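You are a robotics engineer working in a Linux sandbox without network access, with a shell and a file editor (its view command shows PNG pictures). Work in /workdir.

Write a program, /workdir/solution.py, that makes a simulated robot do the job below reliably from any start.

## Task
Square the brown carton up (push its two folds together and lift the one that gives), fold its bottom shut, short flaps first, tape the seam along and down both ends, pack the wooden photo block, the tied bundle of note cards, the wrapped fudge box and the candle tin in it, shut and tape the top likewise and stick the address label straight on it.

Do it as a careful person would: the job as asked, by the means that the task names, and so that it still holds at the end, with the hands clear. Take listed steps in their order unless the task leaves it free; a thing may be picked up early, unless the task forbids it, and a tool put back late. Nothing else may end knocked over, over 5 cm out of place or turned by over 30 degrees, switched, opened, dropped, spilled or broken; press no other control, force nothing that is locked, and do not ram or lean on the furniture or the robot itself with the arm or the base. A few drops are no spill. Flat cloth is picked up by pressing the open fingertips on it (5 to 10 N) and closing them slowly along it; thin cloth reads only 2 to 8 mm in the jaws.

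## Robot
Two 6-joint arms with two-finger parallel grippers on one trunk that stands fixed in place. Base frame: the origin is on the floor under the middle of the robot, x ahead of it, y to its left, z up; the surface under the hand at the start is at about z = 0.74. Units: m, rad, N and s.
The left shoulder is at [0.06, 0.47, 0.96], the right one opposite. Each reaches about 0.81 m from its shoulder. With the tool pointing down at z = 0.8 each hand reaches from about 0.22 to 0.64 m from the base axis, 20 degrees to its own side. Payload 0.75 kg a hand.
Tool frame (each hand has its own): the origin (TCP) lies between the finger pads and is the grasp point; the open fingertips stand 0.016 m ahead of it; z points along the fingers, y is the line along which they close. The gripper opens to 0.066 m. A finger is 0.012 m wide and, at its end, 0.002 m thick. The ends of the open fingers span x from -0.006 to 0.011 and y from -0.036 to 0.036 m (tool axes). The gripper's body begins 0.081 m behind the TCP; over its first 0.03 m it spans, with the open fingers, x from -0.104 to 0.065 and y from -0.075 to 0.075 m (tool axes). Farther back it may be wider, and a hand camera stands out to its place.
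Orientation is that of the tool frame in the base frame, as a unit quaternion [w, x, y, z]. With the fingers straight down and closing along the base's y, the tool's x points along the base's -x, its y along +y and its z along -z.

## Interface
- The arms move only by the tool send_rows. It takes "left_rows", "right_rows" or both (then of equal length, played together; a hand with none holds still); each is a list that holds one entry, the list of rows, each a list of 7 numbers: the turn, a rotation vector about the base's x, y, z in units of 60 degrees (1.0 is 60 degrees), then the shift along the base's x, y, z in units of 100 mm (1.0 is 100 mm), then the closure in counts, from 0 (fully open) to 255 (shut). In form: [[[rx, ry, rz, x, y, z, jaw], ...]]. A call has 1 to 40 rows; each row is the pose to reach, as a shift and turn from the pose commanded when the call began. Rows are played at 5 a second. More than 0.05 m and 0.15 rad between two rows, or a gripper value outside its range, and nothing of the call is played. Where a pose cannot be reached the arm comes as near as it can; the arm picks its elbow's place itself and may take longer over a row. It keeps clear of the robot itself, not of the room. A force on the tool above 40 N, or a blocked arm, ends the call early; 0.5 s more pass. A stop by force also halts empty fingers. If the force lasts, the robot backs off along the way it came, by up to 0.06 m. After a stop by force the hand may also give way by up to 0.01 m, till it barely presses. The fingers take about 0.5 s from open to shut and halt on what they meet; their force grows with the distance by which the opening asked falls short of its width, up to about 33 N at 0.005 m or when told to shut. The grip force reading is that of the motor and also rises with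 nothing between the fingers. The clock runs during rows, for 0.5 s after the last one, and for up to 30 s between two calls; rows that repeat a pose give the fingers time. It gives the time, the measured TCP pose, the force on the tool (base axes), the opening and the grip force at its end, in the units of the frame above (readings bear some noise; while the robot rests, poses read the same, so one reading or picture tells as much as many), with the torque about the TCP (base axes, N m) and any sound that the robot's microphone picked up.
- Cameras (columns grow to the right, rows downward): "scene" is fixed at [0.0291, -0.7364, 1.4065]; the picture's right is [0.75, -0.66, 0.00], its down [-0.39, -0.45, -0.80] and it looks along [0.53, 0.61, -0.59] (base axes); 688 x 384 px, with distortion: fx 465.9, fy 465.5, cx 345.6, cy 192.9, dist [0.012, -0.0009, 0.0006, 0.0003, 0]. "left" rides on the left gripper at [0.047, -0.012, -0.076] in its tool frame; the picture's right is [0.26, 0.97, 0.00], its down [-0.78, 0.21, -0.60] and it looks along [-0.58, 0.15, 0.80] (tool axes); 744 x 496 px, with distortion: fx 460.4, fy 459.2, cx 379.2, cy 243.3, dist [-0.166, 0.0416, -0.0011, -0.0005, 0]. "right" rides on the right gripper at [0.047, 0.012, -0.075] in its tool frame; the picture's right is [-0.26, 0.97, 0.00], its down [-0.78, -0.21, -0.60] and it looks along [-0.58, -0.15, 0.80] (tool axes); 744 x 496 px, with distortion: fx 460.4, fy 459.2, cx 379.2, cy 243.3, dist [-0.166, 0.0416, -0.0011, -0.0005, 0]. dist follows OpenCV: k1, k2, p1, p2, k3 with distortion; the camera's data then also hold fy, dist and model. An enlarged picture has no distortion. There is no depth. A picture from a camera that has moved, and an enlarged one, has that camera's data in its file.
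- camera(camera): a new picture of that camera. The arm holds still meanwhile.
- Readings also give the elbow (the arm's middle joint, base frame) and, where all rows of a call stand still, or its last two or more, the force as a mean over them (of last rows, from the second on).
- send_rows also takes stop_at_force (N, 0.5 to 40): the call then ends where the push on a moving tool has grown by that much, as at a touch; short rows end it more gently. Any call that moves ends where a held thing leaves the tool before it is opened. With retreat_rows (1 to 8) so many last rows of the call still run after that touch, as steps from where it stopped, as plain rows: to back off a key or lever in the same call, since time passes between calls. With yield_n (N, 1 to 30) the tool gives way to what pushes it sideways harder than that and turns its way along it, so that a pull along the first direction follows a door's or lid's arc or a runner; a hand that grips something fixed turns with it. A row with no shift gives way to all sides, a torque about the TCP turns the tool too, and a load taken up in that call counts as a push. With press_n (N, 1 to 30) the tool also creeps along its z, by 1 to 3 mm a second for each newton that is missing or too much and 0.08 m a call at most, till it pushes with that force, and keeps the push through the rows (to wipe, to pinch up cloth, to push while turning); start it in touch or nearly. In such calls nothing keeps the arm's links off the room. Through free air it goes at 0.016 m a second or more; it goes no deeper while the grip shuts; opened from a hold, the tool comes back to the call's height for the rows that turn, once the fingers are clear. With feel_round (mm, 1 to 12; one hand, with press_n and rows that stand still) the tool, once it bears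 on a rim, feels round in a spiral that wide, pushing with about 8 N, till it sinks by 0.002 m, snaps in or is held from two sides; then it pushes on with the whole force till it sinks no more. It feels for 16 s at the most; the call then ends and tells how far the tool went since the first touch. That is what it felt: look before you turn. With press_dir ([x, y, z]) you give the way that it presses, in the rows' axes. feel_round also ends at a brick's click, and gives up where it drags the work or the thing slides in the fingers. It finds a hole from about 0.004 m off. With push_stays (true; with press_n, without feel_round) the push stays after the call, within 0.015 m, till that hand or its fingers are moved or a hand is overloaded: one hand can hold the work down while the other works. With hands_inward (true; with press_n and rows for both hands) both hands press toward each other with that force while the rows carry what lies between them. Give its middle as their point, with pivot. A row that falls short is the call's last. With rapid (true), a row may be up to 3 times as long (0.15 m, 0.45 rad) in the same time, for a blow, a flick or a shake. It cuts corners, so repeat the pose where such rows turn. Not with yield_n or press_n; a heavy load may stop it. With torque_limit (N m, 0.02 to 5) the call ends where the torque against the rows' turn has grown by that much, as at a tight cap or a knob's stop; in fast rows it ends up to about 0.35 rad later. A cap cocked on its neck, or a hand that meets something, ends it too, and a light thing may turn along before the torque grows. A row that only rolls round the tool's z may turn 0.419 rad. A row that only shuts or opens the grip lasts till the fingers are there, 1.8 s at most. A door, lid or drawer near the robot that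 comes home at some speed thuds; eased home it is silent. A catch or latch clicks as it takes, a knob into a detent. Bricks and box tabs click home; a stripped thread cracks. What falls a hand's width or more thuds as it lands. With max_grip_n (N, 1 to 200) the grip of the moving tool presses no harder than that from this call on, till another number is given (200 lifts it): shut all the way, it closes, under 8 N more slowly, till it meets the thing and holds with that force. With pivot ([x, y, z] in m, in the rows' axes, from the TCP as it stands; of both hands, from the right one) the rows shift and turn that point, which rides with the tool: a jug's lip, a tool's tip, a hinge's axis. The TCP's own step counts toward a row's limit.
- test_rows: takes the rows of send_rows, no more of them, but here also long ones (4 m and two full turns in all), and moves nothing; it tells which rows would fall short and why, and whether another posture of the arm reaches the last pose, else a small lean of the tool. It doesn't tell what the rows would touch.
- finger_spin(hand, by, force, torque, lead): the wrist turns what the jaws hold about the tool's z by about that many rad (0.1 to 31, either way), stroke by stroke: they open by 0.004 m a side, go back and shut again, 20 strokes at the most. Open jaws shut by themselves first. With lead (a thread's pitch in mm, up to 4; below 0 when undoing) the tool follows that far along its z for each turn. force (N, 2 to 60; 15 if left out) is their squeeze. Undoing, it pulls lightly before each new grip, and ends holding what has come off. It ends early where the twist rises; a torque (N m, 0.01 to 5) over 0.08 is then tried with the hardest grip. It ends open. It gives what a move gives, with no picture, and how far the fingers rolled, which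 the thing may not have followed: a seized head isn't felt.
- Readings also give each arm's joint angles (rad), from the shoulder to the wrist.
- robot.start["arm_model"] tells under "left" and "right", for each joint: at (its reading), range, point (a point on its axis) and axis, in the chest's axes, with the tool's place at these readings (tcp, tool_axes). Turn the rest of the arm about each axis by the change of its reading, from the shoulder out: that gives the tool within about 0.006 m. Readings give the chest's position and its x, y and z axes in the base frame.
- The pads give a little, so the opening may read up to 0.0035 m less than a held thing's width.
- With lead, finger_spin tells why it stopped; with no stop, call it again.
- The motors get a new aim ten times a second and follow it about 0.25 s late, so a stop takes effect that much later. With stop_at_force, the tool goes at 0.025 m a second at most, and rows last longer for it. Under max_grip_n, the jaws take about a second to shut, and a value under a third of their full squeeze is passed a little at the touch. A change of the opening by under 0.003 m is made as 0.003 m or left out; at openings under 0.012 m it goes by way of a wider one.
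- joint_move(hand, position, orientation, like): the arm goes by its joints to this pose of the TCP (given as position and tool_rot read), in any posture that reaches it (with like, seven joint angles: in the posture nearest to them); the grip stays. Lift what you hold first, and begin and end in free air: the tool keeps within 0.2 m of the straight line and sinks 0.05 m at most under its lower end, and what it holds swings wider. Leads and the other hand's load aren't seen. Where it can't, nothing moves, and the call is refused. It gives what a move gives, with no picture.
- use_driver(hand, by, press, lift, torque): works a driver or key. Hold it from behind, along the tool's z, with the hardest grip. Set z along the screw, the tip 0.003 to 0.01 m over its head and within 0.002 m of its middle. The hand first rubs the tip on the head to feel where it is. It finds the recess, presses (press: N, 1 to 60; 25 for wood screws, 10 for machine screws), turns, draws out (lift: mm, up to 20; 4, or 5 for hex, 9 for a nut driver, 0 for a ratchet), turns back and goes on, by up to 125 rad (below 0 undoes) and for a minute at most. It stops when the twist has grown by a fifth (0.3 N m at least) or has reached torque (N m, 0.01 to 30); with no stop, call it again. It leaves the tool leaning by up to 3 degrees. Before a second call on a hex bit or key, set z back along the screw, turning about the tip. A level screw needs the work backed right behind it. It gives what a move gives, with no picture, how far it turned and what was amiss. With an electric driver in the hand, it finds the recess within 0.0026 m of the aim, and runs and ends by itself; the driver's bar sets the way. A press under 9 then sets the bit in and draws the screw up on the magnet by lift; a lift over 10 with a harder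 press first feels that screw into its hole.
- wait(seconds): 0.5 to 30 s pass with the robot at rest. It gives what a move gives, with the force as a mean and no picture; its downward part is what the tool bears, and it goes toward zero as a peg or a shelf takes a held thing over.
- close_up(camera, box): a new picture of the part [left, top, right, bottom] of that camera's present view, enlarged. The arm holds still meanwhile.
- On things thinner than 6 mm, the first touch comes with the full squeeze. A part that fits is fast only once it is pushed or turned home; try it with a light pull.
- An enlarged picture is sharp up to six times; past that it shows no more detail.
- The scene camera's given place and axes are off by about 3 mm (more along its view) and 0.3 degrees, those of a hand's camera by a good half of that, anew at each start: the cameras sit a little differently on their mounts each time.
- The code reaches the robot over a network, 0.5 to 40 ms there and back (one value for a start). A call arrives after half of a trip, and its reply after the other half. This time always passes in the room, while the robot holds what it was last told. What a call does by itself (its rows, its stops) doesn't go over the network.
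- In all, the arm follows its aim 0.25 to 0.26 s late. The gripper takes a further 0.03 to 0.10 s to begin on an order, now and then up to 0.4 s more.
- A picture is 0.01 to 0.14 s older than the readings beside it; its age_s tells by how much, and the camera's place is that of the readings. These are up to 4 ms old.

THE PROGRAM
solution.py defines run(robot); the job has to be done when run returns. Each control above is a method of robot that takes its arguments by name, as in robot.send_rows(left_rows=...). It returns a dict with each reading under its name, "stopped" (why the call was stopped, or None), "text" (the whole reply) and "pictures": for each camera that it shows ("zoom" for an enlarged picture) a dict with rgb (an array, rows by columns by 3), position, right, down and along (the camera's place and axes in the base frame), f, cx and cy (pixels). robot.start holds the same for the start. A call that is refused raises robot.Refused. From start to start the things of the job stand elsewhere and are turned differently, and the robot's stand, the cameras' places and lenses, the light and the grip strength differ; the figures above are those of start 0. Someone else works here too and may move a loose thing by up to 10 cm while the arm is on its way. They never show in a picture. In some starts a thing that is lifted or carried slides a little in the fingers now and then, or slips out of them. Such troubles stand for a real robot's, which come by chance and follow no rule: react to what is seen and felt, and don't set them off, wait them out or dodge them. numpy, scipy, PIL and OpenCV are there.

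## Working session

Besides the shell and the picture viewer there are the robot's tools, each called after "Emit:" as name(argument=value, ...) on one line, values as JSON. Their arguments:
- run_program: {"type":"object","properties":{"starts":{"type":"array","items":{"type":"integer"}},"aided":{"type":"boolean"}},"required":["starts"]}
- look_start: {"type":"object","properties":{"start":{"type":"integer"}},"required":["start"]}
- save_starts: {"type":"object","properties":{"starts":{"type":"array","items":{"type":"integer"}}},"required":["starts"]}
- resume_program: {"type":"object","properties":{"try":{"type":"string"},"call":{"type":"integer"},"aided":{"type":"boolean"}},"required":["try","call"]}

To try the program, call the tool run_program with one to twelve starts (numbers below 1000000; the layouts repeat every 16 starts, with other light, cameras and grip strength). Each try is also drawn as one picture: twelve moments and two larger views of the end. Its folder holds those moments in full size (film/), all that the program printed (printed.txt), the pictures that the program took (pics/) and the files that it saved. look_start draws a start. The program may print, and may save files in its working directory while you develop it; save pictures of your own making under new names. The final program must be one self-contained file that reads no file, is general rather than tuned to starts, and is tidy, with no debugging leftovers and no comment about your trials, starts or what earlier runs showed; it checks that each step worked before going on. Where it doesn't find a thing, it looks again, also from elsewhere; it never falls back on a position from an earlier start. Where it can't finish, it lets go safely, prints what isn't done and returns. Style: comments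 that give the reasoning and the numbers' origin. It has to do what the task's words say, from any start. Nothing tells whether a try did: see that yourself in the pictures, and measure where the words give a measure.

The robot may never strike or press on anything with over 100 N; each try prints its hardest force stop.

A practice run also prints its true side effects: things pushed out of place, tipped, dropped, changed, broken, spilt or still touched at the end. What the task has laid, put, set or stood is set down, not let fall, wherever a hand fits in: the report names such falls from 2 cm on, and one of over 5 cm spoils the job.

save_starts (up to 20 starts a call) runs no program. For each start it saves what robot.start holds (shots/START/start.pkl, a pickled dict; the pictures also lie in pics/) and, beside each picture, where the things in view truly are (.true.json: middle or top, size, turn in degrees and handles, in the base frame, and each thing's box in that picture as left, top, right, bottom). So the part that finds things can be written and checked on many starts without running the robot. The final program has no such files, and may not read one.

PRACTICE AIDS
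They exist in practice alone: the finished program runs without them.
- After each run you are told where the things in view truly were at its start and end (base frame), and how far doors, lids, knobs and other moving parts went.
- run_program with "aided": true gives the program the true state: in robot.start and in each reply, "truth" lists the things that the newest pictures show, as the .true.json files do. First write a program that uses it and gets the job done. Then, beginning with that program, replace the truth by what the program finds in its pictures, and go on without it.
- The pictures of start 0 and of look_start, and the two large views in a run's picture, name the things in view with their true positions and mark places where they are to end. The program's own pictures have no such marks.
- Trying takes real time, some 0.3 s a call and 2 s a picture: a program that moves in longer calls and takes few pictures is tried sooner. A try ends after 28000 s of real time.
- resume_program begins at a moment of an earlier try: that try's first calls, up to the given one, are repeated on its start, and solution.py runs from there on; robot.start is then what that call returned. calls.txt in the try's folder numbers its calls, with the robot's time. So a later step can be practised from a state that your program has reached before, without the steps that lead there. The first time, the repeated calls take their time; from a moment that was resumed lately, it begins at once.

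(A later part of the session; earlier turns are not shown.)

```bash
cd /workdir; cat src/a_base.py src/b_cam.py src/c_kin.py src/c_room.py
```

```text
import collections
import contextlib
import copy
import functools
import itertools
import math

import numpy as np
import cv2
from scipy.linalg import block_diag
from scipy.sparse.csgraph import shortest_path
from scipy.spatial import cKDTree
from scipy.spatial.transform import Rotation

X, Y, Z = np.eye(3)
DEG = math.pi / 180
SIDES = ("left", "right")
TABLE = 0.74
OPEN, SHUT = 0.066, 0.0  # openings of the jaws


class Failed(Exception):
    """A step did not work out."""


class Moved(Failed):
    """A thing isn't where it was, so the step has to be planned anew."""


class NoRoom(Failed):
    """No plan was found, so trying again is of no use."""


def vec(*a):
    return np.array(a, float)


def unit(v):
    v = np.asarray(v, float)
    return v / (np.linalg.norm(v) + 1e-12)


def rot(axis, angle=None):
    """Rotation matrix from an axis and angle, or from a rotation vector."""
    v = np.asarray(axis, float) if angle is None else unit(axis) * angle
    return cv2.Rodrigues(v.reshape(3, 1).copy())[0]


def rot_x(a):
    c, s = math.cos(a), math.sin(a)
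    return np.array([[1, 0, 0], [0, c, -s], [0, s, c]])


def rot_y(a):
    c, s = math.cos(a), math.sin(a)
    return np.array([[c, 0, s], [0, 1, 0], [-s, 0, c]])


def rot_z(a):
    c, s = math.cos(a), math.sin(a)
    return np.array([[c, -s, 0], [s, c, 0], [0, 0, 1]])


def rotvec(R):
    return Rotation.from_matrix(R).as_rotvec()


def pose(p=(0, 0, 0), R=None):
    T = np.eye(4)
    T[:3, 3] = p
    if R is not None:
        T[:3, :3] = R
    return T


def inv(T):
    return pose(-T[:3, :3].T @ T[:3, 3], T[:3, :3].T)


def apply(T, p):
    return np.asarray(p, float) @ T[:3, :3].T + T[:3, 3]


def shifted(T, d):
    return pose(T[:3, 3] + d, T[:3, :3])


def aim(z, y):
    """Tool axes with the fingers along z, closing as nearly along y as that allows."""
    z = unit(z)
    x = unit(cross(y, z))
    return np.column_stack([x, cross(z, x), z])


def blend(A, B, s):
    R = rot(rotvec(B[:3, :3] @ A[:3, :3].T) * s) @ A[:3, :3]
    return pose(A[:3, 3] + s * (B[:3, 3] - A[:3, 3]), R)


def gap(A, B):
    """Distance and angle between two poses."""
    return np.linalg.norm(B[:3, 3] - A[:3, 3]), np.linalg.norm(rotvec(B[:3, :3] @ A[:3, :3].T))


def line(A, B, step=0.025, turn=0.1):
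    """Poses from A (left out) to B in even steps."""
    d, a = gap(A, B)
    n = max(1, math.ceil(d / step), math.ceil(a / turn))
    return [blend(A, B, (i + 1) / n) for i in range(n)]


def wrap(a, period=2 * math.pi):
    return (a + period / 2) % period - period / 2


def cross(a, b):
    return vec(a[1] * b[2] - a[2] * b[1], a[2] * b[0] - a[0] * b[2], a[0] * b[1] - a[1] * b[0])


def heading(a):
    return vec(math.cos(a), math.sin(a), 0)


class View:
    """One picture with its camera."""

    def __init__(self, pic):
        self.rgb = np.ascontiguousarray(pic["rgb"])
        self.h, self.w = self.rgb.shape[:2]
        axes = np.column_stack([pic["right"], pic["down"], pic["along"]])
        u, _, vt = np.linalg.svd(axes)
        self.T = pose(pic["position"], u @ vt)
        self.K = np.array([[pic["f"], 0, pic["cx"]], [0, pic.get("fy", pic["f"]), pic["cy"]], [0, 0, 1.0]])
        self.dist = np.array(pic.get("dist", np.zeros(5)), float)

    def project(self, pts, T=None):
        T = self.T if T is None else T
        c = (np.asarray(pts, float) - T[:3, 3]) @ T[:3, :3]
        depth = np.maximum(c[..., 2], 1e-3)
        x, y = c[..., 0] / depth, c[..., 1] / depth
        r2 = np.minimum(x * x + y * y, 2.0)
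        k1, k2, p1, p2, k3 = self.dist
        s = 1 + r2 * (k1 + r2 * (k2 + r2 * k3))
        xd = x * s + 2 * p1 * x * y + p2 * (r2 + 2 * x * x)
        yd = y * s + p1 * (r2 + 2 * y * y) + 2 * p2 * x * y
        return np.stack([self.K[0, 0] * xd + self.K[0, 2], self.K[1, 1] * yd + self.K[1, 2]], -1)

    def rays(self, uv):
        n = cv2.undistortPointsIter(np.asarray(uv, float).reshape(-1, 1, 2), self.K, self.dist, None, None,
                                    (cv2.TERM_CRITERIA_COUNT, 20, 0)).reshape(-1, 2)
        return np.c_[n, np.ones(len(n))] @ self.T[:3, :3].T


class Chain:
    """Kinematics of one arm. Joint signs are those of the right arm; the left one's rolls are mirrored."""

    def __init__(self, model, chest, side):
        pts = np.array(model["point"], float)
        self.shoulder = pts[1] + chest
        self.sign = vec(1, 1, 1, 1, 1, 1) if side == "right" else vec(-1, 1, 1, -1, 1, -1)
        self.upper = np.linalg.norm(pts[3] - pts[1])
        self.fore = np.linalg.norm(pts[5] - pts[3])
        self.hand = np.linalg.norm(np.array(model["tcp"]) - pts[5])
        self.crank = math.acos((pts[3] - pts[1])[2] / self.upper) - model["at"][1]
        limits = np.delete(np.array(model["range"], float), 2, 0)
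        self.low, self.high = limits[:, 0], limits[:, 1]
        self.low[1] = max(self.low[1], -1.25)  # leaning farther back, the folded arm would meet the robot's body

    def links(self, q):
        """Elbow, wrist, the tool's pose and the six joint axes."""
        R1 = rot_z(q[0])
        elbow = self.shoulder + (R1 @ rot_y(q[1] + self.crank))[:, 2] * self.upper
        R3 = R1 @ rot_y(q[1] + q[2])
        wrist = elbow + R3[:, 2] * self.fore
        R4 = R3 @ rot_z(q[3])
        R6 = R4 @ rot_y(q[4]) @ rot_z(q[5])
        axes = np.array([Z, R1[:, 1], R1[:, 1], R3[:, 2], R4[:, 1], R6[:, 2]])
        return elbow, wrist, pose(wrist + R6[:, 2] * self.hand, R6), axes

    def fk(self, q):
        return self.links(q)[2]

    def ik(self, T, flip=False):
        """Elbow-up joint angles for a tool pose, or None out of reach. `flip` bends the wrist the other way."""
        d = T[:3, 3] - T[:3, 2] * self.hand - self.shoulder
        q1, r, far = math.atan2(d[1], d[0]), math.hypot(d[0], d[1]), math.sqrt(d @ d)
        c = (far ** 2 - self.upper ** 2 - self.fore ** 2) / (2 * self.upper * self.fore)
        if abs(c) > 1:
            return None
        bend = math.acos(c)
        q2 = math.atan2(r, d[2]) - math.atan2(self.fore * math.sin(bend), self.upper + self.fore * c) - self.crank
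        q3 = bend + self.crank
        W = (rot_z(q1) @ rot_y(q2 + q3)).T @ T[:3, :3]
        q4, q5, q6 = math.atan2(W[1, 2], W[0, 2]), math.acos(max(-1, min(1, W[2, 2]))), math.atan2(W[2, 1], -W[2, 0])
        return vec(q1, q2, q3, wrap(q4 + math.pi), -q5, wrap(q6 + math.pi)) if flip else vec(q1, q2, q3, q4, q5, q6)

    def margin(self, q):
        """Smallest distance to a joint limit; a straight elbow and a straight wrist count as limits."""
        if q is None:
            return -1.0
        return min((q - self.low).min(), (self.high - q).min(), q[2] - self.crank - 0.2, abs(q[4]) - 0.15)

    def weight_torques(self, q, load=0.0, at=(0, 0, 0)):
        """Joint torques from gravity, with rough link masses for an arm of this size and a load in the hand."""
        elbow, wrist, T, axes = self.links(q)
        joints = np.array([self.shoulder, self.shoulder, elbow, wrist, wrist, wrist])
        lumps = [(0.8, 0.3 * self.shoulder + 0.7 * elbow, 2), (1.1, (elbow + wrist) / 2, 3),
                 (1.0, apply(T, (-0.008, 0, -0.125)), 6), (load, apply(T, at), 6)]
        torque = np.zeros(6)
        for mass, p, n in lumps:
            arm = p - joints[:n]
            torque[:n] += 9.81 * mass * (axes[:n, 1] * arm[:, 0] - axes[:n, 0] * arm[:, 1])
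        return torque

    def push_torques(self, q, force, at):
        """Joint torques that exert `force` at the point `at` (tool axes)."""
        elbow, wrist, T, axes = self.links(q)
        joints = np.array([self.shoulder, self.shoulder, elbow, wrist, wrist, wrist])
        return (axes * np.cross(apply(T, at) - joints, force)).sum(1)


class Solid:
    """A box with half sizes `half` at the pose T; `round_` rounds its upright edges, up to a cylinder."""

    def __init__(self, T, half, round_=0.0):
        self.T, self.half, self.round = T, np.array(half, float), round_

    def distance(self, points):
        q = np.abs((points - self.T[:3, 3]) @ self.T[:3, :3]) - self.half
        xy = q[:, :2] + self.round
        flat = np.linalg.norm(np.maximum(xy, 0), axis=1) + np.minimum(xy.max(1), 0) - self.round
        return np.hypot(np.maximum(flat, 0), np.maximum(q[:, 2], 0)) + np.minimum(np.maximum(flat, q[:, 2]), 0)

    def moved(self, T):
        return Solid(T @ self.T, self.half, self.round)

    def grown(self, by):
        return Solid(self.T, np.maximum(self.half + by, 1e-4), self.round and self.round + by)

    def skin(self, step=0.02):
        """Points on the surface."""
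        grid = np.stack(np.meshgrid(*[np.linspace(-h, h, math.ceil(2 * h / step) + 1) for h in self.half]), -1)
        p = grid.reshape(-1, 3)
        p = p[(np.abs(p) > self.half - 1e-9).any(1)]
        core = np.clip(p[:, :2], self.round - self.half[:2], self.half[:2] - self.round)
        out = p[:, :2] - core
        p[:, :2] = core + out * np.minimum(1, self.round / (np.linalg.norm(out, axis=1, keepdims=True) + 1e-9))
        return apply(self.T, p)

    def hides(self, eye, points):
        """Which of the points lie behind this solid, seen from `eye`."""
        a, d = apply(inv(self.T), eye), (points - eye) @ self.T[:3, :3] + 1e-12
        t = np.sort([(-self.half - a) / d, (self.half - a) / d], axis=0)
        near, far = t[0].max(1), np.minimum(t[1].min(1), 1)
        hit = (near < far) & (far > 0)
        if self.round:
            hit &= self.distance(eye + (points - eye) * ((near + far) / 2)[:, None]) < 0
        return hit

    def edges(self, eye, step):
        """The edges that face `eye`, cut into pieces: both ends of each piece, in own axes."""
        e, h = apply(inv(self.T), eye), self.half
        lines = []
        if self.round:
            a = np.linspace(0, 2 * math.pi, max(12, round(2 * math.pi * h[0] / step)) + 1)
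            rim = np.c_[np.cos(a), np.sin(a), 0 * a] * h[0]
            for s in (-1, 1):
                ends = rim + Z * s * h[2]
                lines += [(p, q) for p, q in zip(ends, ends[1:]) if s * e[2] > h[2] or (e - p)[:2] @ p[:2] > 0]
                side = h[0] * heading(math.atan2(e[1], e[0]) + s * math.acos(min(1, h[0] / math.hypot(e[0], e[1]))))
                lines.append((side - Z * h[2], side + Z * h[2]))
        else:
            for k, s, t in itertools.product(range(3), (-1, 1), (-1, 1)):
                i, j = (k + 1) % 3, (k + 2) % 3
                if h[k] > 0.004 and (s * e[i] > h[i] or t * e[j] > h[j]):
                    lines.append(np.roll([(-1, s, t), (1, s, t)], k, axis=1) * h)
        cuts = [np.linspace(p, q, max(1, round(np.linalg.norm(q - p) / step)) + 1) for p, q in lines]
        return np.concatenate([np.stack([c[:-1], c[1:]], 1) for c in cuts] or [np.zeros((0, 2, 3))])


def block(x0, x1, y0, y1, z0, z1):
    return Solid(pose(vec(x0 + x1, y0 + y1, z0 + z1) / 2), vec(x1 - x0, y1 - y0, z1 - z0) / 2)


def drum(x, y, radius, z0, z1):
    return Solid(pose(vec(x, y, (z0 + z1) / 2)), (radius, radius, (z1 - z0) / 2), radius)


def rod(a, b, half):
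    return Solid(pose((a + b) / 2, aim(b - a, Y + 0.1 * X)), (half, half, np.linalg.norm(b - a) / 2 + half / 2))


def put(parts, T):
    return [part.moved(T) for part in parts]


def on_table(x, y, yaw, z=0.0):
    return pose((x, y, TABLE + z), rot_z(yaw))


def place_of(T):
    return vec(T[0, 3], T[1, 3], math.atan2(T[1, 0], T[0, 0]))


def spread_out(p, places):
    """A thing's points p as they lie at each of many places (x, y, yaw)."""
    c, s = np.cos(places[:, 2:]), np.sin(places[:, 2:])
    return np.stack(np.broadcast_arrays(places[:, :1] + c * p[:, 0] - s * p[:, 1],
                                        places[:, 1:2] + s * p[:, 0] + c * p[:, 1], TABLE + p[:, 2]), -1)


TIP = 0.016  # the fingertips stand this far ahead of the TCP
# A finger in sections: distance behind its tip, half width along the tool's x, thickness along y.
FINGER = [(0.0, 0.006, 0.002), (0.068, 0.028, 0.028), (0.09, 0.02, 0.03)]
# The rest of the hand in tool axes, from the data sheet's bounds: finger rail, hand camera, bracket, motors.
HAND = [block(-0.02, 0.02, -0.075, 0.075, -0.102, -0.076), block(0.028, 0.065, -0.026, 0.026, -0.097, -0.064),
        block(-0.104, -0.062, -0.022, 0.022, -0.14, -0.095), block(-0.07, 0.0, -0.022, 0.022, -0.16, -0.125),
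        block(-0.028, 0.028, -0.032, 0.032, -0.22, -0.1)]
HAND_SKIN = np.concatenate([part.skin(0.025) for part in HAND])


@functools.lru_cache(maxsize=64)
def finger_skin(width, beyond=0.0):
    """Points on both fingers in tool axes, from `beyond` behind the tips on."""
    back, half, thick = np.transpose(FINGER)
    return np.array([(s * np.interp(b, back, half), side * (width / 2 + t * np.interp(b, back, thick)), TIP - b)
                     for b in (0.0, 0.01, 0.02, 0.035, 0.05, 0.068, 0.09) if b >= beyond
                     for s in (-1, 0, 1) for t in (0, 1) for side in (-1, 1)])


def clearance(points, solids, enough=0.05):
    """How near the points come to the solids; any distance over `enough` counts as that."""
    low, high = points.min(0, initial=math.inf), points.max(0, initial=-math.inf)
    for solid in solids:
        size = np.abs(solid.T[:3, :3]) @ solid.half
        if np.maximum(low - solid.T[:3, 3] - size, solid.T[:3, 3] - size - high).max() < max(enough, 0):
            enough = min(enough, solid.distance(points).min())
    return enough
```

```bash
cd /workdir; cat src/d_arm.py src/e_calib.py
```

```text
# A soft joint comes to rest short of its aim: by its friction (rad, against the way it last moved) and by its
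# share of the weight (rad per N m). Both are this arm type's figures, from commanded against read angles.
FRICTION_LAG = vec(4.3, 11.0, 9.3, 3.5, 2.7, 5.5) * 1e-3
WEIGHT_LAG = vec(0.0, 2.0, 2.1, 12.0, 7.7, 0.0) * 1e-3
SOFTNESS = vec(13.5, 4.0, 4.5, 13.0, 6.0, 50.0) * 1e-3  # rad per N m that a joint gives under a push


def at_tip(p, R):
    """The tool pose that puts the fingertips at p."""
    return pose(p - R[:, 2] * TIP, R)


def tip_of(T):
    return T[:3, 3] + T[:3, 2] * TIP


def hand_at(p, toward_x, toward_y, closing):
    """The fingertips at p, pointing down, with the hand leaning toward x and y by these angles (degrees)."""
    return at_tip(vec(*p), aim(-vec(math.tan(toward_x * DEG), math.tan(toward_y * DEG), 1), closing))


def joint_gap(a, b):
    """The length of a move by the joints; the first three carry the hand farther."""
    return np.abs((b - a) * vec(1.6, 1.6, 1.6, 1, 1, 1)).max(-1)


def joint_line(a, b, step=0.12):
    """Joint angles from a (left out) to b, by default in steps that fit a row each."""
    return np.linspace(a, b, max(1, math.ceil(joint_gap(a, b) / step)) + 1)[1:]


def quaternion(R):
    x, y, z, w = Rotation.from_matrix(R).as_quat()
    return [float(w), float(x), float(y), float(z)]


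class Arm:
    """One arm. `read` and `cmd` are in the motors' terms; `pose` and `goal` are true poses in the room."""

    def __init__(self, side, start):
        self.side = side
        self.motors, self.chain = (Chain(start["arm_model"][side], np.array(start["chest position"]), side)
                                   for _ in range(2))  # as the readings have it, and as it truly stands
        self.offset = np.zeros(6)  # true minus read joint angles, found by calibration
        self.way = np.zeros(6)  # -1..1: the way each joint last moved
        self.trim = np.zeros(6)  # what settling has added to the command
        self.carry()
        self.relax()
        self.jaw = OPEN
        self.astray = True  # the robot's commanded pose is known only roughly; at the start the arm has sagged from it
        self.take(start)
        self.mount = inv(self.read) @ View(start["pictures"][side]).T
        self.rest()

    def take(self, reply):
        s = self.side
        w, x, y, z = reply[s + "_tool_rot"]
        self.read = pose(reply[s + "_position"], Rotation.from_quat([x, y, z, w]).as_matrix())
        joints = np.delete(np.array(reply[s + "_joint angles"]), 2) * self.chain.sign
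        self.flip = joints[4] < 0
        q = self.motors.ik(self.read, self.flip)
        self.q_read = joints if q is None or np.abs(q - joints).max() > 0.02 else q
        self.force = np.array(reply[s + "_contact_force"])
        self.torque = np.array(reply[s + "_ft_torque"])
        self.width = reply[s + "_gripper_width"]

    @property
    def q(self):
        return self.q_read + self.offset

    @property
    def pose(self):
        return self.chain.fk(self.q)

    @property
    def tip(self):
        return tip_of(self.pose)

    @property
    def lag(self):
        """How far the tool is from where it was sent."""
        return self.pose[:3, 3] - self.goal[:3, 3]

    def rest(self):
        """The commanded pose is the measured one, as after a stop."""
        self.cmd, self.goal, self.q_goal = self.read.copy(), self.pose, self.q
        self.way, self.trim = np.zeros(6), np.zeros(6)

    def ease(self, T, flip=False):
        """How far the joints stay from their limits at this pose (rad); below 0 it is out of reach."""
        q = self.chain.ik(T, flip)
        return -1.0 if q is None else min(self.chain.margin(q - self.offset), abs(q[4]) - 0.15)

    def skin(self, q, width):
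        """Points on the hand, on what it holds and round the forearm, which is about 0.07 m thick."""
        elbow, wrist, T, axes = self.chain.links(q)
        forearm = np.linspace(wrist, elbow, 7)[:, None] + 0.038 * np.array([-Z, axes[1], -axes[1]])
        return np.r_[apply(T, np.r_[HAND_SKIN, finger_skin(width), self.held]), forearm.reshape(-1, 3)]

    @property
    def solids(self):
        elbow, wrist, T, _ = self.chain.links(self.q)
        back, half, thick = np.transpose(FINGER)
        fingers = [block(-np.interp(b, back, half), np.interp(b, back, half),
                         *sorted(side * (self.width / 2 + vec(0, np.interp(b, back, thick)))), TIP - b, TIP - b + 0.023)
                   for b in (0.023, 0.046, 0.069, 0.092) for side in (-1, 1)]
        return put(HAND + fingers, T) + [rod(wrist, elbow, 0.04), rod(elbow, self.chain.shoulder, 0.045)]

    def carry(self, thing=None, grasp=np.eye(4), load=0.0):
        """Note what the hand holds, the tool's pose in that thing's axes, and its mass."""
        self.thing, self.grasp, self.load = thing, grasp, load
        parts = put(thing.parts, inv(grasp)) if thing else []
        self.held = np.concatenate([part.skin(0.03) for part in parts] or [np.zeros((0, 3))])
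        self.load_at = self.held.mean(0) if thing else np.zeros(3)

    @property
    def cargo(self):
        return put(self.thing.parts, self.pose @ inv(self.grasp)) if self.thing else []

    def relax(self):
        self.push, self.push_at = np.zeros(3), vec(0, 0, TIP)  # the force that the tool is to exert, and where

    def command(self, T):
        """The motor angles to ask for so that the tool comes to rest at the true pose T."""
        q = self.chain.ik(T, self.flip)
        if q is None or self.chain.margin(q - self.offset) < -0.1:
            raise Failed(f"the {self.side} arm can't reach {np.round(T[:3, 3], 3)}")
        self.way = np.clip(self.way + (q - self.q_goal) / 0.003, -1, 1)
        self.trim *= np.exp(-np.abs(q - self.q_goal) / 0.1)
        self.goal, self.q_goal = T, q
        sag = WEIGHT_LAG * self.chain.weight_torques(q, self.load, self.load_at)
        give = SOFTNESS * self.chain.push_torques(q, self.push, self.push_at)
        q = q - self.offset - sag + give + FRICTION_LAG * self.way + self.trim
        return np.clip(q, self.chain.low + 0.01, self.chain.high - 0.01)


class Rig:
    """The robot: both arms, moved by true poses, and the cameras."""

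    def __init__(self, robot):
        self.robot = robot
        self.left, self.right = self.arms = [Arm(side, robot.start) for side in SIDES]
        self.heard = ""  # the sounds of the last call

    def call(self, name, **args):
        try:
            reply = getattr(self.robot, name)(**args)
        except self.robot.Refused as why:
            raise Failed(f"the robot refuses a call ({why})") from why
        self.heard = "".join(row for row in reply["text"].split("\n") if row.startswith("heard"))
        if "left_position" in reply:
            for arm in self.arms:
                arm.take(reply)
        return reply

    def play(self, paths, jaws=None, pushes=None, **options):
        """Move arms along lists of true poses, together; `jaws` gives new openings, `pushes` a push for each pose."""
        count = max(len(p) for p in paths.values())
        jaws = {arm: (jaws or {}).get(arm, arm.jaw) for arm in paths}
        steps = []
        last = {arm: arm.cmd for arm in paths}
        for i in range(count):
            for arm in pushes or ():
                arm.push = pushes[arm][i]
            to = {arm: arm.motors.fk(arm.command(p[min(i, len(p) - 1)])) for arm, p in paths.items()}
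            # A row may be 0.05 m and 0.15 rad long.
            n = max(len(line(last[arm], to[arm], 0.048, 0.145)) for arm in paths)
            steps += [{arm: blend(last[arm], to[arm], (k + 1) / n) for arm in paths} for k in range(n)]
            last = to
        for i in range(0, len(steps), 40):
            args = {}
            for arm in paths:
                rows = [np.r_[rotvec(s[arm][:3, :3] @ arm.cmd[:3, :3].T) / (60 * DEG),
                              (s[arm][:3, 3] - arm.cmd[:3, 3]) * 10, round(255 * (1 - jaws[arm] / OPEN))].tolist()
                        for s in steps[i:i + 40]]
                args[arm.side + "_rows"] = [rows]
            reply = self.call("send_rows", **args, **options)
            for arm in paths:
                arm.cmd, arm.jaw = steps[i:i + 40][-1][arm], jaws[arm]
            self.check(reply)

    def check(self, reply):
        if reply["stopped"] or "out of reach" in reply["text"]:
            for arm in self.arms:
                arm.rest()
                arm.astray = True
            raise Failed(f"a move ended early: {reply['stopped'] or 'out of reach'}")

    def go(self, arm, *poses, step=0.025, turn=0.1, jaw=None, **options):
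        """Straight lines through the poses."""
        path = []
        for T in poses:
            path += line(path[-1] if path else arm.goal, T, step, turn)
        self.play({arm: path}, None if jaw is None else {arm: jaw}, **options)

    def both(self, left, right, step=0.025, turn=0.1, jaws=None, **options):
        goals = dict(zip(self.arms, (left, right)))
        n = max(len(line(arm.goal, T, step, turn)) for arm, T in goals.items())
        self.play({arm: [blend(arm.goal, T, (i + 1) / n) for i in range(n)] for arm, T in goals.items()},
                  jaws, **options)

    def shift(self, arm, d, **options):
        self.go(arm, shifted(arm.goal, d), **options)

    def grip(self, arm, jaw, **options):
        self.play({arm: [arm.goal]}, {arm: jaw}, **options)

    def swing(self, arm, T):
        """Through free air by the joints, which keeps off the wrist's singular line."""
        q = arm.chain.ik(T, arm.flip)
        if q is None:
            raise Failed(f"the {arm.side} arm can't reach {np.round(T[:3, 3], 3)}")
        self.play({arm: [arm.chain.fk(p) for p in joint_line(arm.q_goal, q)]})

    def jump(self, arm, q):
        """A short joint_move. It can bend the wrist the other way, and it sets the commanded pose anew."""
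        before, arm.flip = arm.flip, q[4] < 0
        try:
            asked = arm.command(arm.chain.fk(q))
        finally:
            arm.flip = before
        T, like = arm.motors.fk(asked), np.insert(asked * arm.chain.sign, 2, 0).tolist()
        reply = self.call("joint_move", hand=arm.side, position=T[:3, 3].tolist(), orientation=quaternion(T[:3, :3]), like=like)
        arm.cmd, arm.astray = T, False
        self.check(reply)

    def regain(self):
        """Make sure that the commanded poses are known. Where that is refused, the measured pose is near enough."""
        for arm in self.arms:
            if arm.astray:
                try:
                    self.jump(arm, arm.q - vec(0, 0.05, 0, 0, 0, 0))
                except Failed:
                    arm.rest()

    def settle(self, *arms, within=0.0015, tries=2):
        """In free air: trim the command until the readings say that the tool is at its goal."""
        for _ in range(tries):
            off = [arm for arm in arms if np.linalg.norm(arm.lag) > within]
            if not off:
                return
            for arm in off:
                miss = np.clip(arm.q_goal - arm.q, -0.04, 0.04)
                # A joint that must turn back has to cross its friction band first.
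                back = (miss * arm.way < 0) & (np.abs(miss) > 0.002)
                arm.trim += np.where(miss * arm.way < 0, 0, 0.8 * miss)
                arm.way = np.where(back, 0.8 * np.sign(miss), arm.way)
            self.play({arm: [arm.goal] for arm in off})

    def look(self, source):
        """A picture from an arm's camera or, with None, from the scene camera; a hand's has its true pose."""
        name = source.side if source else "scene"
        return self.placed(View(self.call("camera", camera=name)["pictures"][name]), source)

    def zoom(self, source, box):
        reply = self.call("close_up", camera=source.side if source else "scene", box=[int(b) for b in box])
        return self.placed(View(reply["pictures"]["zoom"]), source)

    def placed(self, view, source):
        view.arm = source
        if source:
            view.q_read, view.width = source.q_read.copy(), source.width
            view.T = source.pose @ source.mount
        return view


def skew(v):
    S = np.zeros(v.shape[:-1] + (3, 3))
    S[..., 0, 1], S[..., 0, 2], S[..., 1, 2] = -v[..., 2], v[..., 1], -v[..., 0]
    return S - np.swapaxes(S, -1, -2)


def nudged(T, d):
    """The pose T shifted by d[:3] and turned about its own origin by d[3:]."""
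    return pose(T[:3, 3] + d[:3], rot(d[3:]) @ T[:3, :3])


def difference(A, B):
    return np.r_[A[:3, 3] - B[:3, 3], rotvec(A[:3, :3] @ B[:3, :3].T)]


def eye_pose(arm, eye, target, roll=0.0):
    """The tool pose that puts the arm's camera at `eye`, looking at `target`, rolled from upright."""
    along = unit(np.subtract(target, eye))
    right = unit(np.cross(along, Z + 0.2 * X))
    return pose(eye, np.column_stack([right, np.cross(along, right), along]) @ rot_z(roll)) @ inv(arm.mount)


def feature_tracks(views):
    """Points of the room that show in three or more pictures: view, point and image ray of each sighting."""
    sift = cv2.SIFT_create(900, contrastThreshold=0.02)
    found = []
    for view in views:
        mask = None if view.arm is None else (~finger_mask(view, 12)).astype(np.uint8)
        keys, desc = sift.detectAndCompute(cv2.cvtColor(view.rgb, cv2.COLOR_RGB2GRAY), mask)
        if len(keys) < 10:
            found.append(None)
            continue
        # SIFT works on a doubled picture, which shifts its points by a quarter pixel.
        rays = view.rays(np.array([k.pt for k in keys]) - 0.25) @ view.T[:3, :3]
        found.append((rays[:, :2], np.sqrt(desc / desc.sum(1, keepdims=True))))
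    links = []
    for i, j in itertools.combinations([k for k, f in enumerate(found) if f], 2):
        alike = found[i][1] @ found[j][1].T
        rows, best = np.arange(len(alike)), alike.argmax(1)
        first, mutual = alike[rows, best], alike.argmax(0)[best] == rows
        alike[rows, best] = 0
        ok = np.flatnonzero(mutual & (1 - first < 0.55 * (1 - alike.max(1))))
        if len(ok) >= 16:
            inliers = cv2.findEssentialMat(found[i][0][ok], found[j][0][best[ok]], np.eye(3), cv2.USAC_ACCURATE,
                                           0.999, 1 / 460)[1]
            if inliers is not None and inliers.sum() >= 14:
                links += [(first[a], (i, a), (j, best[a])) for a in ok[inliers.ravel() > 0]]
    track = {}
    for _, a, b in sorted(links, reverse=True):
        A, B = track.setdefault(a, dict([a])), track.setdefault(b, dict([b]))
        if A is not B and not A.keys() & B.keys():
            A.update(B)
            track.update({item: A for item in B.items()})
    tracks = sorted({id(t): t for t in track.values() if len(t) >= 3}.values(), key=len, reverse=True)[:1200]
    seen = [(i, n, found[i][0][a]) for n, t in enumerate(tracks) for i, a in t.items()]
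    return [np.array(column) for column in zip(*seen)] if seen else [np.zeros(0, int)] * 3


def finger_mask(view, grow):
    """Where the hand's own fingers are in its camera's picture."""
    mask = np.zeros((view.h, view.w), np.uint8)
    for side in (1, -1):
        corners = [(x * s, side * (view.width / 2 + y), TIP - back)
                   for back, x, out in FINGER for s in (1, -1) for y in (0, out)]
        c = apply(inv(view.arm.mount), corners)
        # Draw the finger as a cloud of points, as a part of it lies behind the camera.
        pairs = np.array(list(itertools.combinations(c, 2)))
        s = np.linspace(0, 1, 12)[:, None, None]
        cloud = (pairs[:, 0] * s + pairs[:, 1] * (1 - s)).reshape(-1, 3)
        uv = view.project(cloud[cloud[:, 2] > 0.015], np.eye(4))
        cv2.fillConvexPoly(mask, cv2.convexHull(np.clip(uv, -3000, 3000).astype(np.int32)), 1)
    return cv2.dilate(mask, np.ones((2 * grow + 1,) * 2, np.uint8)) > 0


# Prior spread of the unknowns: an arm's joint offsets (the rolls carry most of the stated 2 to 6 degrees), its
# camera's seat (shift, turn), the same for the other arm, and the scene camera.
ARM_SPREAD = np.r_[0.007, 0.007, 0.007, 0.04, 0.02, 0.07, [0.0015] * 3, [0.003] * 3]
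SPREAD = np.r_[ARM_SPREAD, ARM_SPREAD, [0.003] * 3, [0.005] * 3]


def bundle_adjust(rig, views):
    """Find the joint offsets and camera seats under which all pictures agree on where the room's features are."""
    cam, point, ray = feature_tracks(views)
    if len(cam) < 500:
        raise Failed("too few features to calibrate on")
    n, m = len(views), point.max() + 1

    def predicted(x):
        poses = []
        for view in views:
            if view.arm is None:
                poses.append(nudged(view.T, x[24:]))
            else:
                own = x[12 * rig.arms.index(view.arm):][:12]
                poses.append(view.arm.chain.fk(view.q_read + own[:6]) @ view.arm.mount @ pose(own[6:9], rot(own[9:])))
        return np.array(poses)

    x = np.zeros(30)
    T = predicted(x)
    # First guess for the points: nearest to all their rays, drawn a little toward the back of the table.
    d = np.einsum("nij,nj->ni", T[cam, :3, :3], np.c_[ray, np.ones(len(ray))])
    across = np.eye(3) - d[:, :, None] * d[:, None, :] / (d * d).sum(1)[:, None, None]
    A, b = np.tile(1e-3 * np.eye(3), (m, 1, 1)), np.tile(1e-3 * vec(0.65, -0.2, 0.85), (m, 1))
    np.add.at(A, point, across)
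    np.add.at(b, point, np.einsum("nij,nj->ni", across, T[cam, :3, 3]))
    P = np.linalg.solve(A, b[..., None])[..., 0]
    focal = np.minimum([view.K[0, 0] for view in views], 1200)[cam]
    # Each picture may stray from the model by the noise of its readings.
    stray = np.ravel([[5e-4] * 3 + [15e-4] * 3 if view.arm else [1e-4] * 6 for view in views])
    for scale in [40, 30, 20, 14, 10, 7, 5, 3, 2, 1.5] + [1.0] * 10:
        R, w = T[cam, :3, :3], P[point] - T[cam, :3, 3]
        c = np.einsum("nji,nj->ni", R, w)
        depth = np.maximum(c[:, 2:], 0.05)
        miss = (c[:, :2] / depth - ray) * focal[:, None]
        size = np.linalg.norm(miss, axis=1)
        weight = (1 / (1 + (size / scale) ** 2) / max(0.6, scale / 2) ** 2)[:, None, None]
        D = np.concatenate([np.tile(np.eye(2), (len(c), 1, 1)), -(c[:, :2] / depth)[..., None]], 2)
        Jp = (D * (focal[:, None] / depth)[..., None]) @ R.transpose(0, 2, 1)
        Jc = np.concatenate([-Jp, Jp @ skew(w)], 2)
        Wc, Wp = weight * Jc.transpose(0, 2, 1), weight * Jp.transpose(0, 2, 1)
        U, V, W = np.zeros((n, 6, 6)), np.tile(400 * np.eye(3), (m, 1, 1)), np.zeros((n, 6, m, 3))
        gc, gp = np.zeros((n, 6)), np.zeros((m, 3))
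        np.add.at(U, cam, Wc @ Jc)
        np.add.at(V, point, Wp @ Jp)
        np.add.at(gc, cam, (Wc @ miss[..., None])[..., 0])
        np.add.at(gp, point, (Wp @ miss[..., None])[..., 0])
        W[cam, :, point] = Wc @ Jp
        V = np.linalg.inv(V)
        WV, W = np.einsum("cinj,njk->cink", W, V, optimize=True).reshape(6 * n, -1), W.reshape(6 * n, -1)

        def strays(x):
            return np.ravel([difference(a, b) for a, b in zip(T, predicted(x))]) / stray

        e = strays(x)
        J = np.c_[np.diag(1 / stray), np.transpose([(strays(x + 1e-5 * u) - e) / 1e-5 for u in np.eye(30)])]
        H = block_diag(block_diag(*U) - WV @ W.T, np.diag(SPREAD ** -2)) + J.T @ J
        step = -np.linalg.solve(H, np.r_[gc.ravel() - WV @ gp.ravel(), x / SPREAD ** 2] + J.T @ e)
        P -= np.einsum("nij,nj->ni", V, gp + (W.T @ step[:6 * n]).reshape(m, 3))
        T = np.array([nudged(a, s) for a, s in zip(T, step[:6 * n].reshape(n, 6))])
        x += step[6 * n:]
    if (size < 1.5).sum() < 400:
        raise Failed("the pictures don't agree on a calibration")
    return x, T


DOWN = aim(-Z, Y)
PARK = {"left": pose((0.27, 0.38, 1.06), DOWN), "right": pose((0.27, -0.58, 1.06), DOWN)}

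# Camera places (x, y, z, roll in degrees) for looking at the back of the table, where the leaflet gives features.
# They turn every joint both ways, which tells the offsets apart, and keep the hand above z = 0.92 and before
# x = 0.55, clear of all that stands on the table.
CALIBRATION_EYES = {
    "left": [(0.35, 0.3, 1.0, 120), (0.4, 0.3, 1.2, 60), (0.4, 0.2, 1.2, -60), (0.4, -0.1, 1.1, 0),
             (0.25, 0, 1.0, -120), (0.25, 0.3, 1.0, -120), (0.35, -0.1, 1.0, 120)],
    "right": [(0.35, 0, 1.1, 0), (0.3, -0.2, 1.2, 0), (0.25, -0.1, 1.1, -60), (0.25, -0.4, 1.0, 120),
              (0.4, -0.1, 1.2, -120), (0.3, -0.6, 1.1, 60), (0.35, -0.5, 1.0, -120)]}


def tour(rig, eyes, target):
    """Pictures from high places, one arm after the other. target(eye) is where the camera looks."""
    views = []
    for arm in rig.arms:
        for *eye, roll in eyes[arm.side]:
            rig.swing(arm, eye_pose(arm, vec(*eye), target(eye), roll * DEG))
            views.append(rig.look(arm))
        rig.swing(arm, PARK[arm.side])
    return views


def calibrate(rig):
    """The readings are off by a constant angle at each joint. Returns the hands' pictures, with their true poses."""
    rig.regain()
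    rig.swing(rig.right, PARK["right"])
    views = tour(rig, CALIBRATION_EYES, lambda eye: vec(0.6, -0.2, 0.8))
    scene = rig.look(None)
    views.append(scene)
    for y in (-0.33, -0.13):
        middle = np.clip(scene.project(vec(0.7, y, 0.86)), (115, 64), (scene.w - 115, scene.h - 64))
        views.append(rig.zoom(None, np.r_[middle - (115, 64), middle + (115, 64)]))
    x, poses = bundle_adjust(rig, views)
    for arm, own in zip(rig.arms, x[:24].reshape(2, 12)):
        arm.offset, arm.mount = own[:6], arm.mount @ pose(own[6:9], rot(own[9:]))
        arm.goal, arm.q_goal = arm.pose, arm.q
    for view, T in zip(views, poses):
        view.T = T
    return [view for view in views if view.arm]
```

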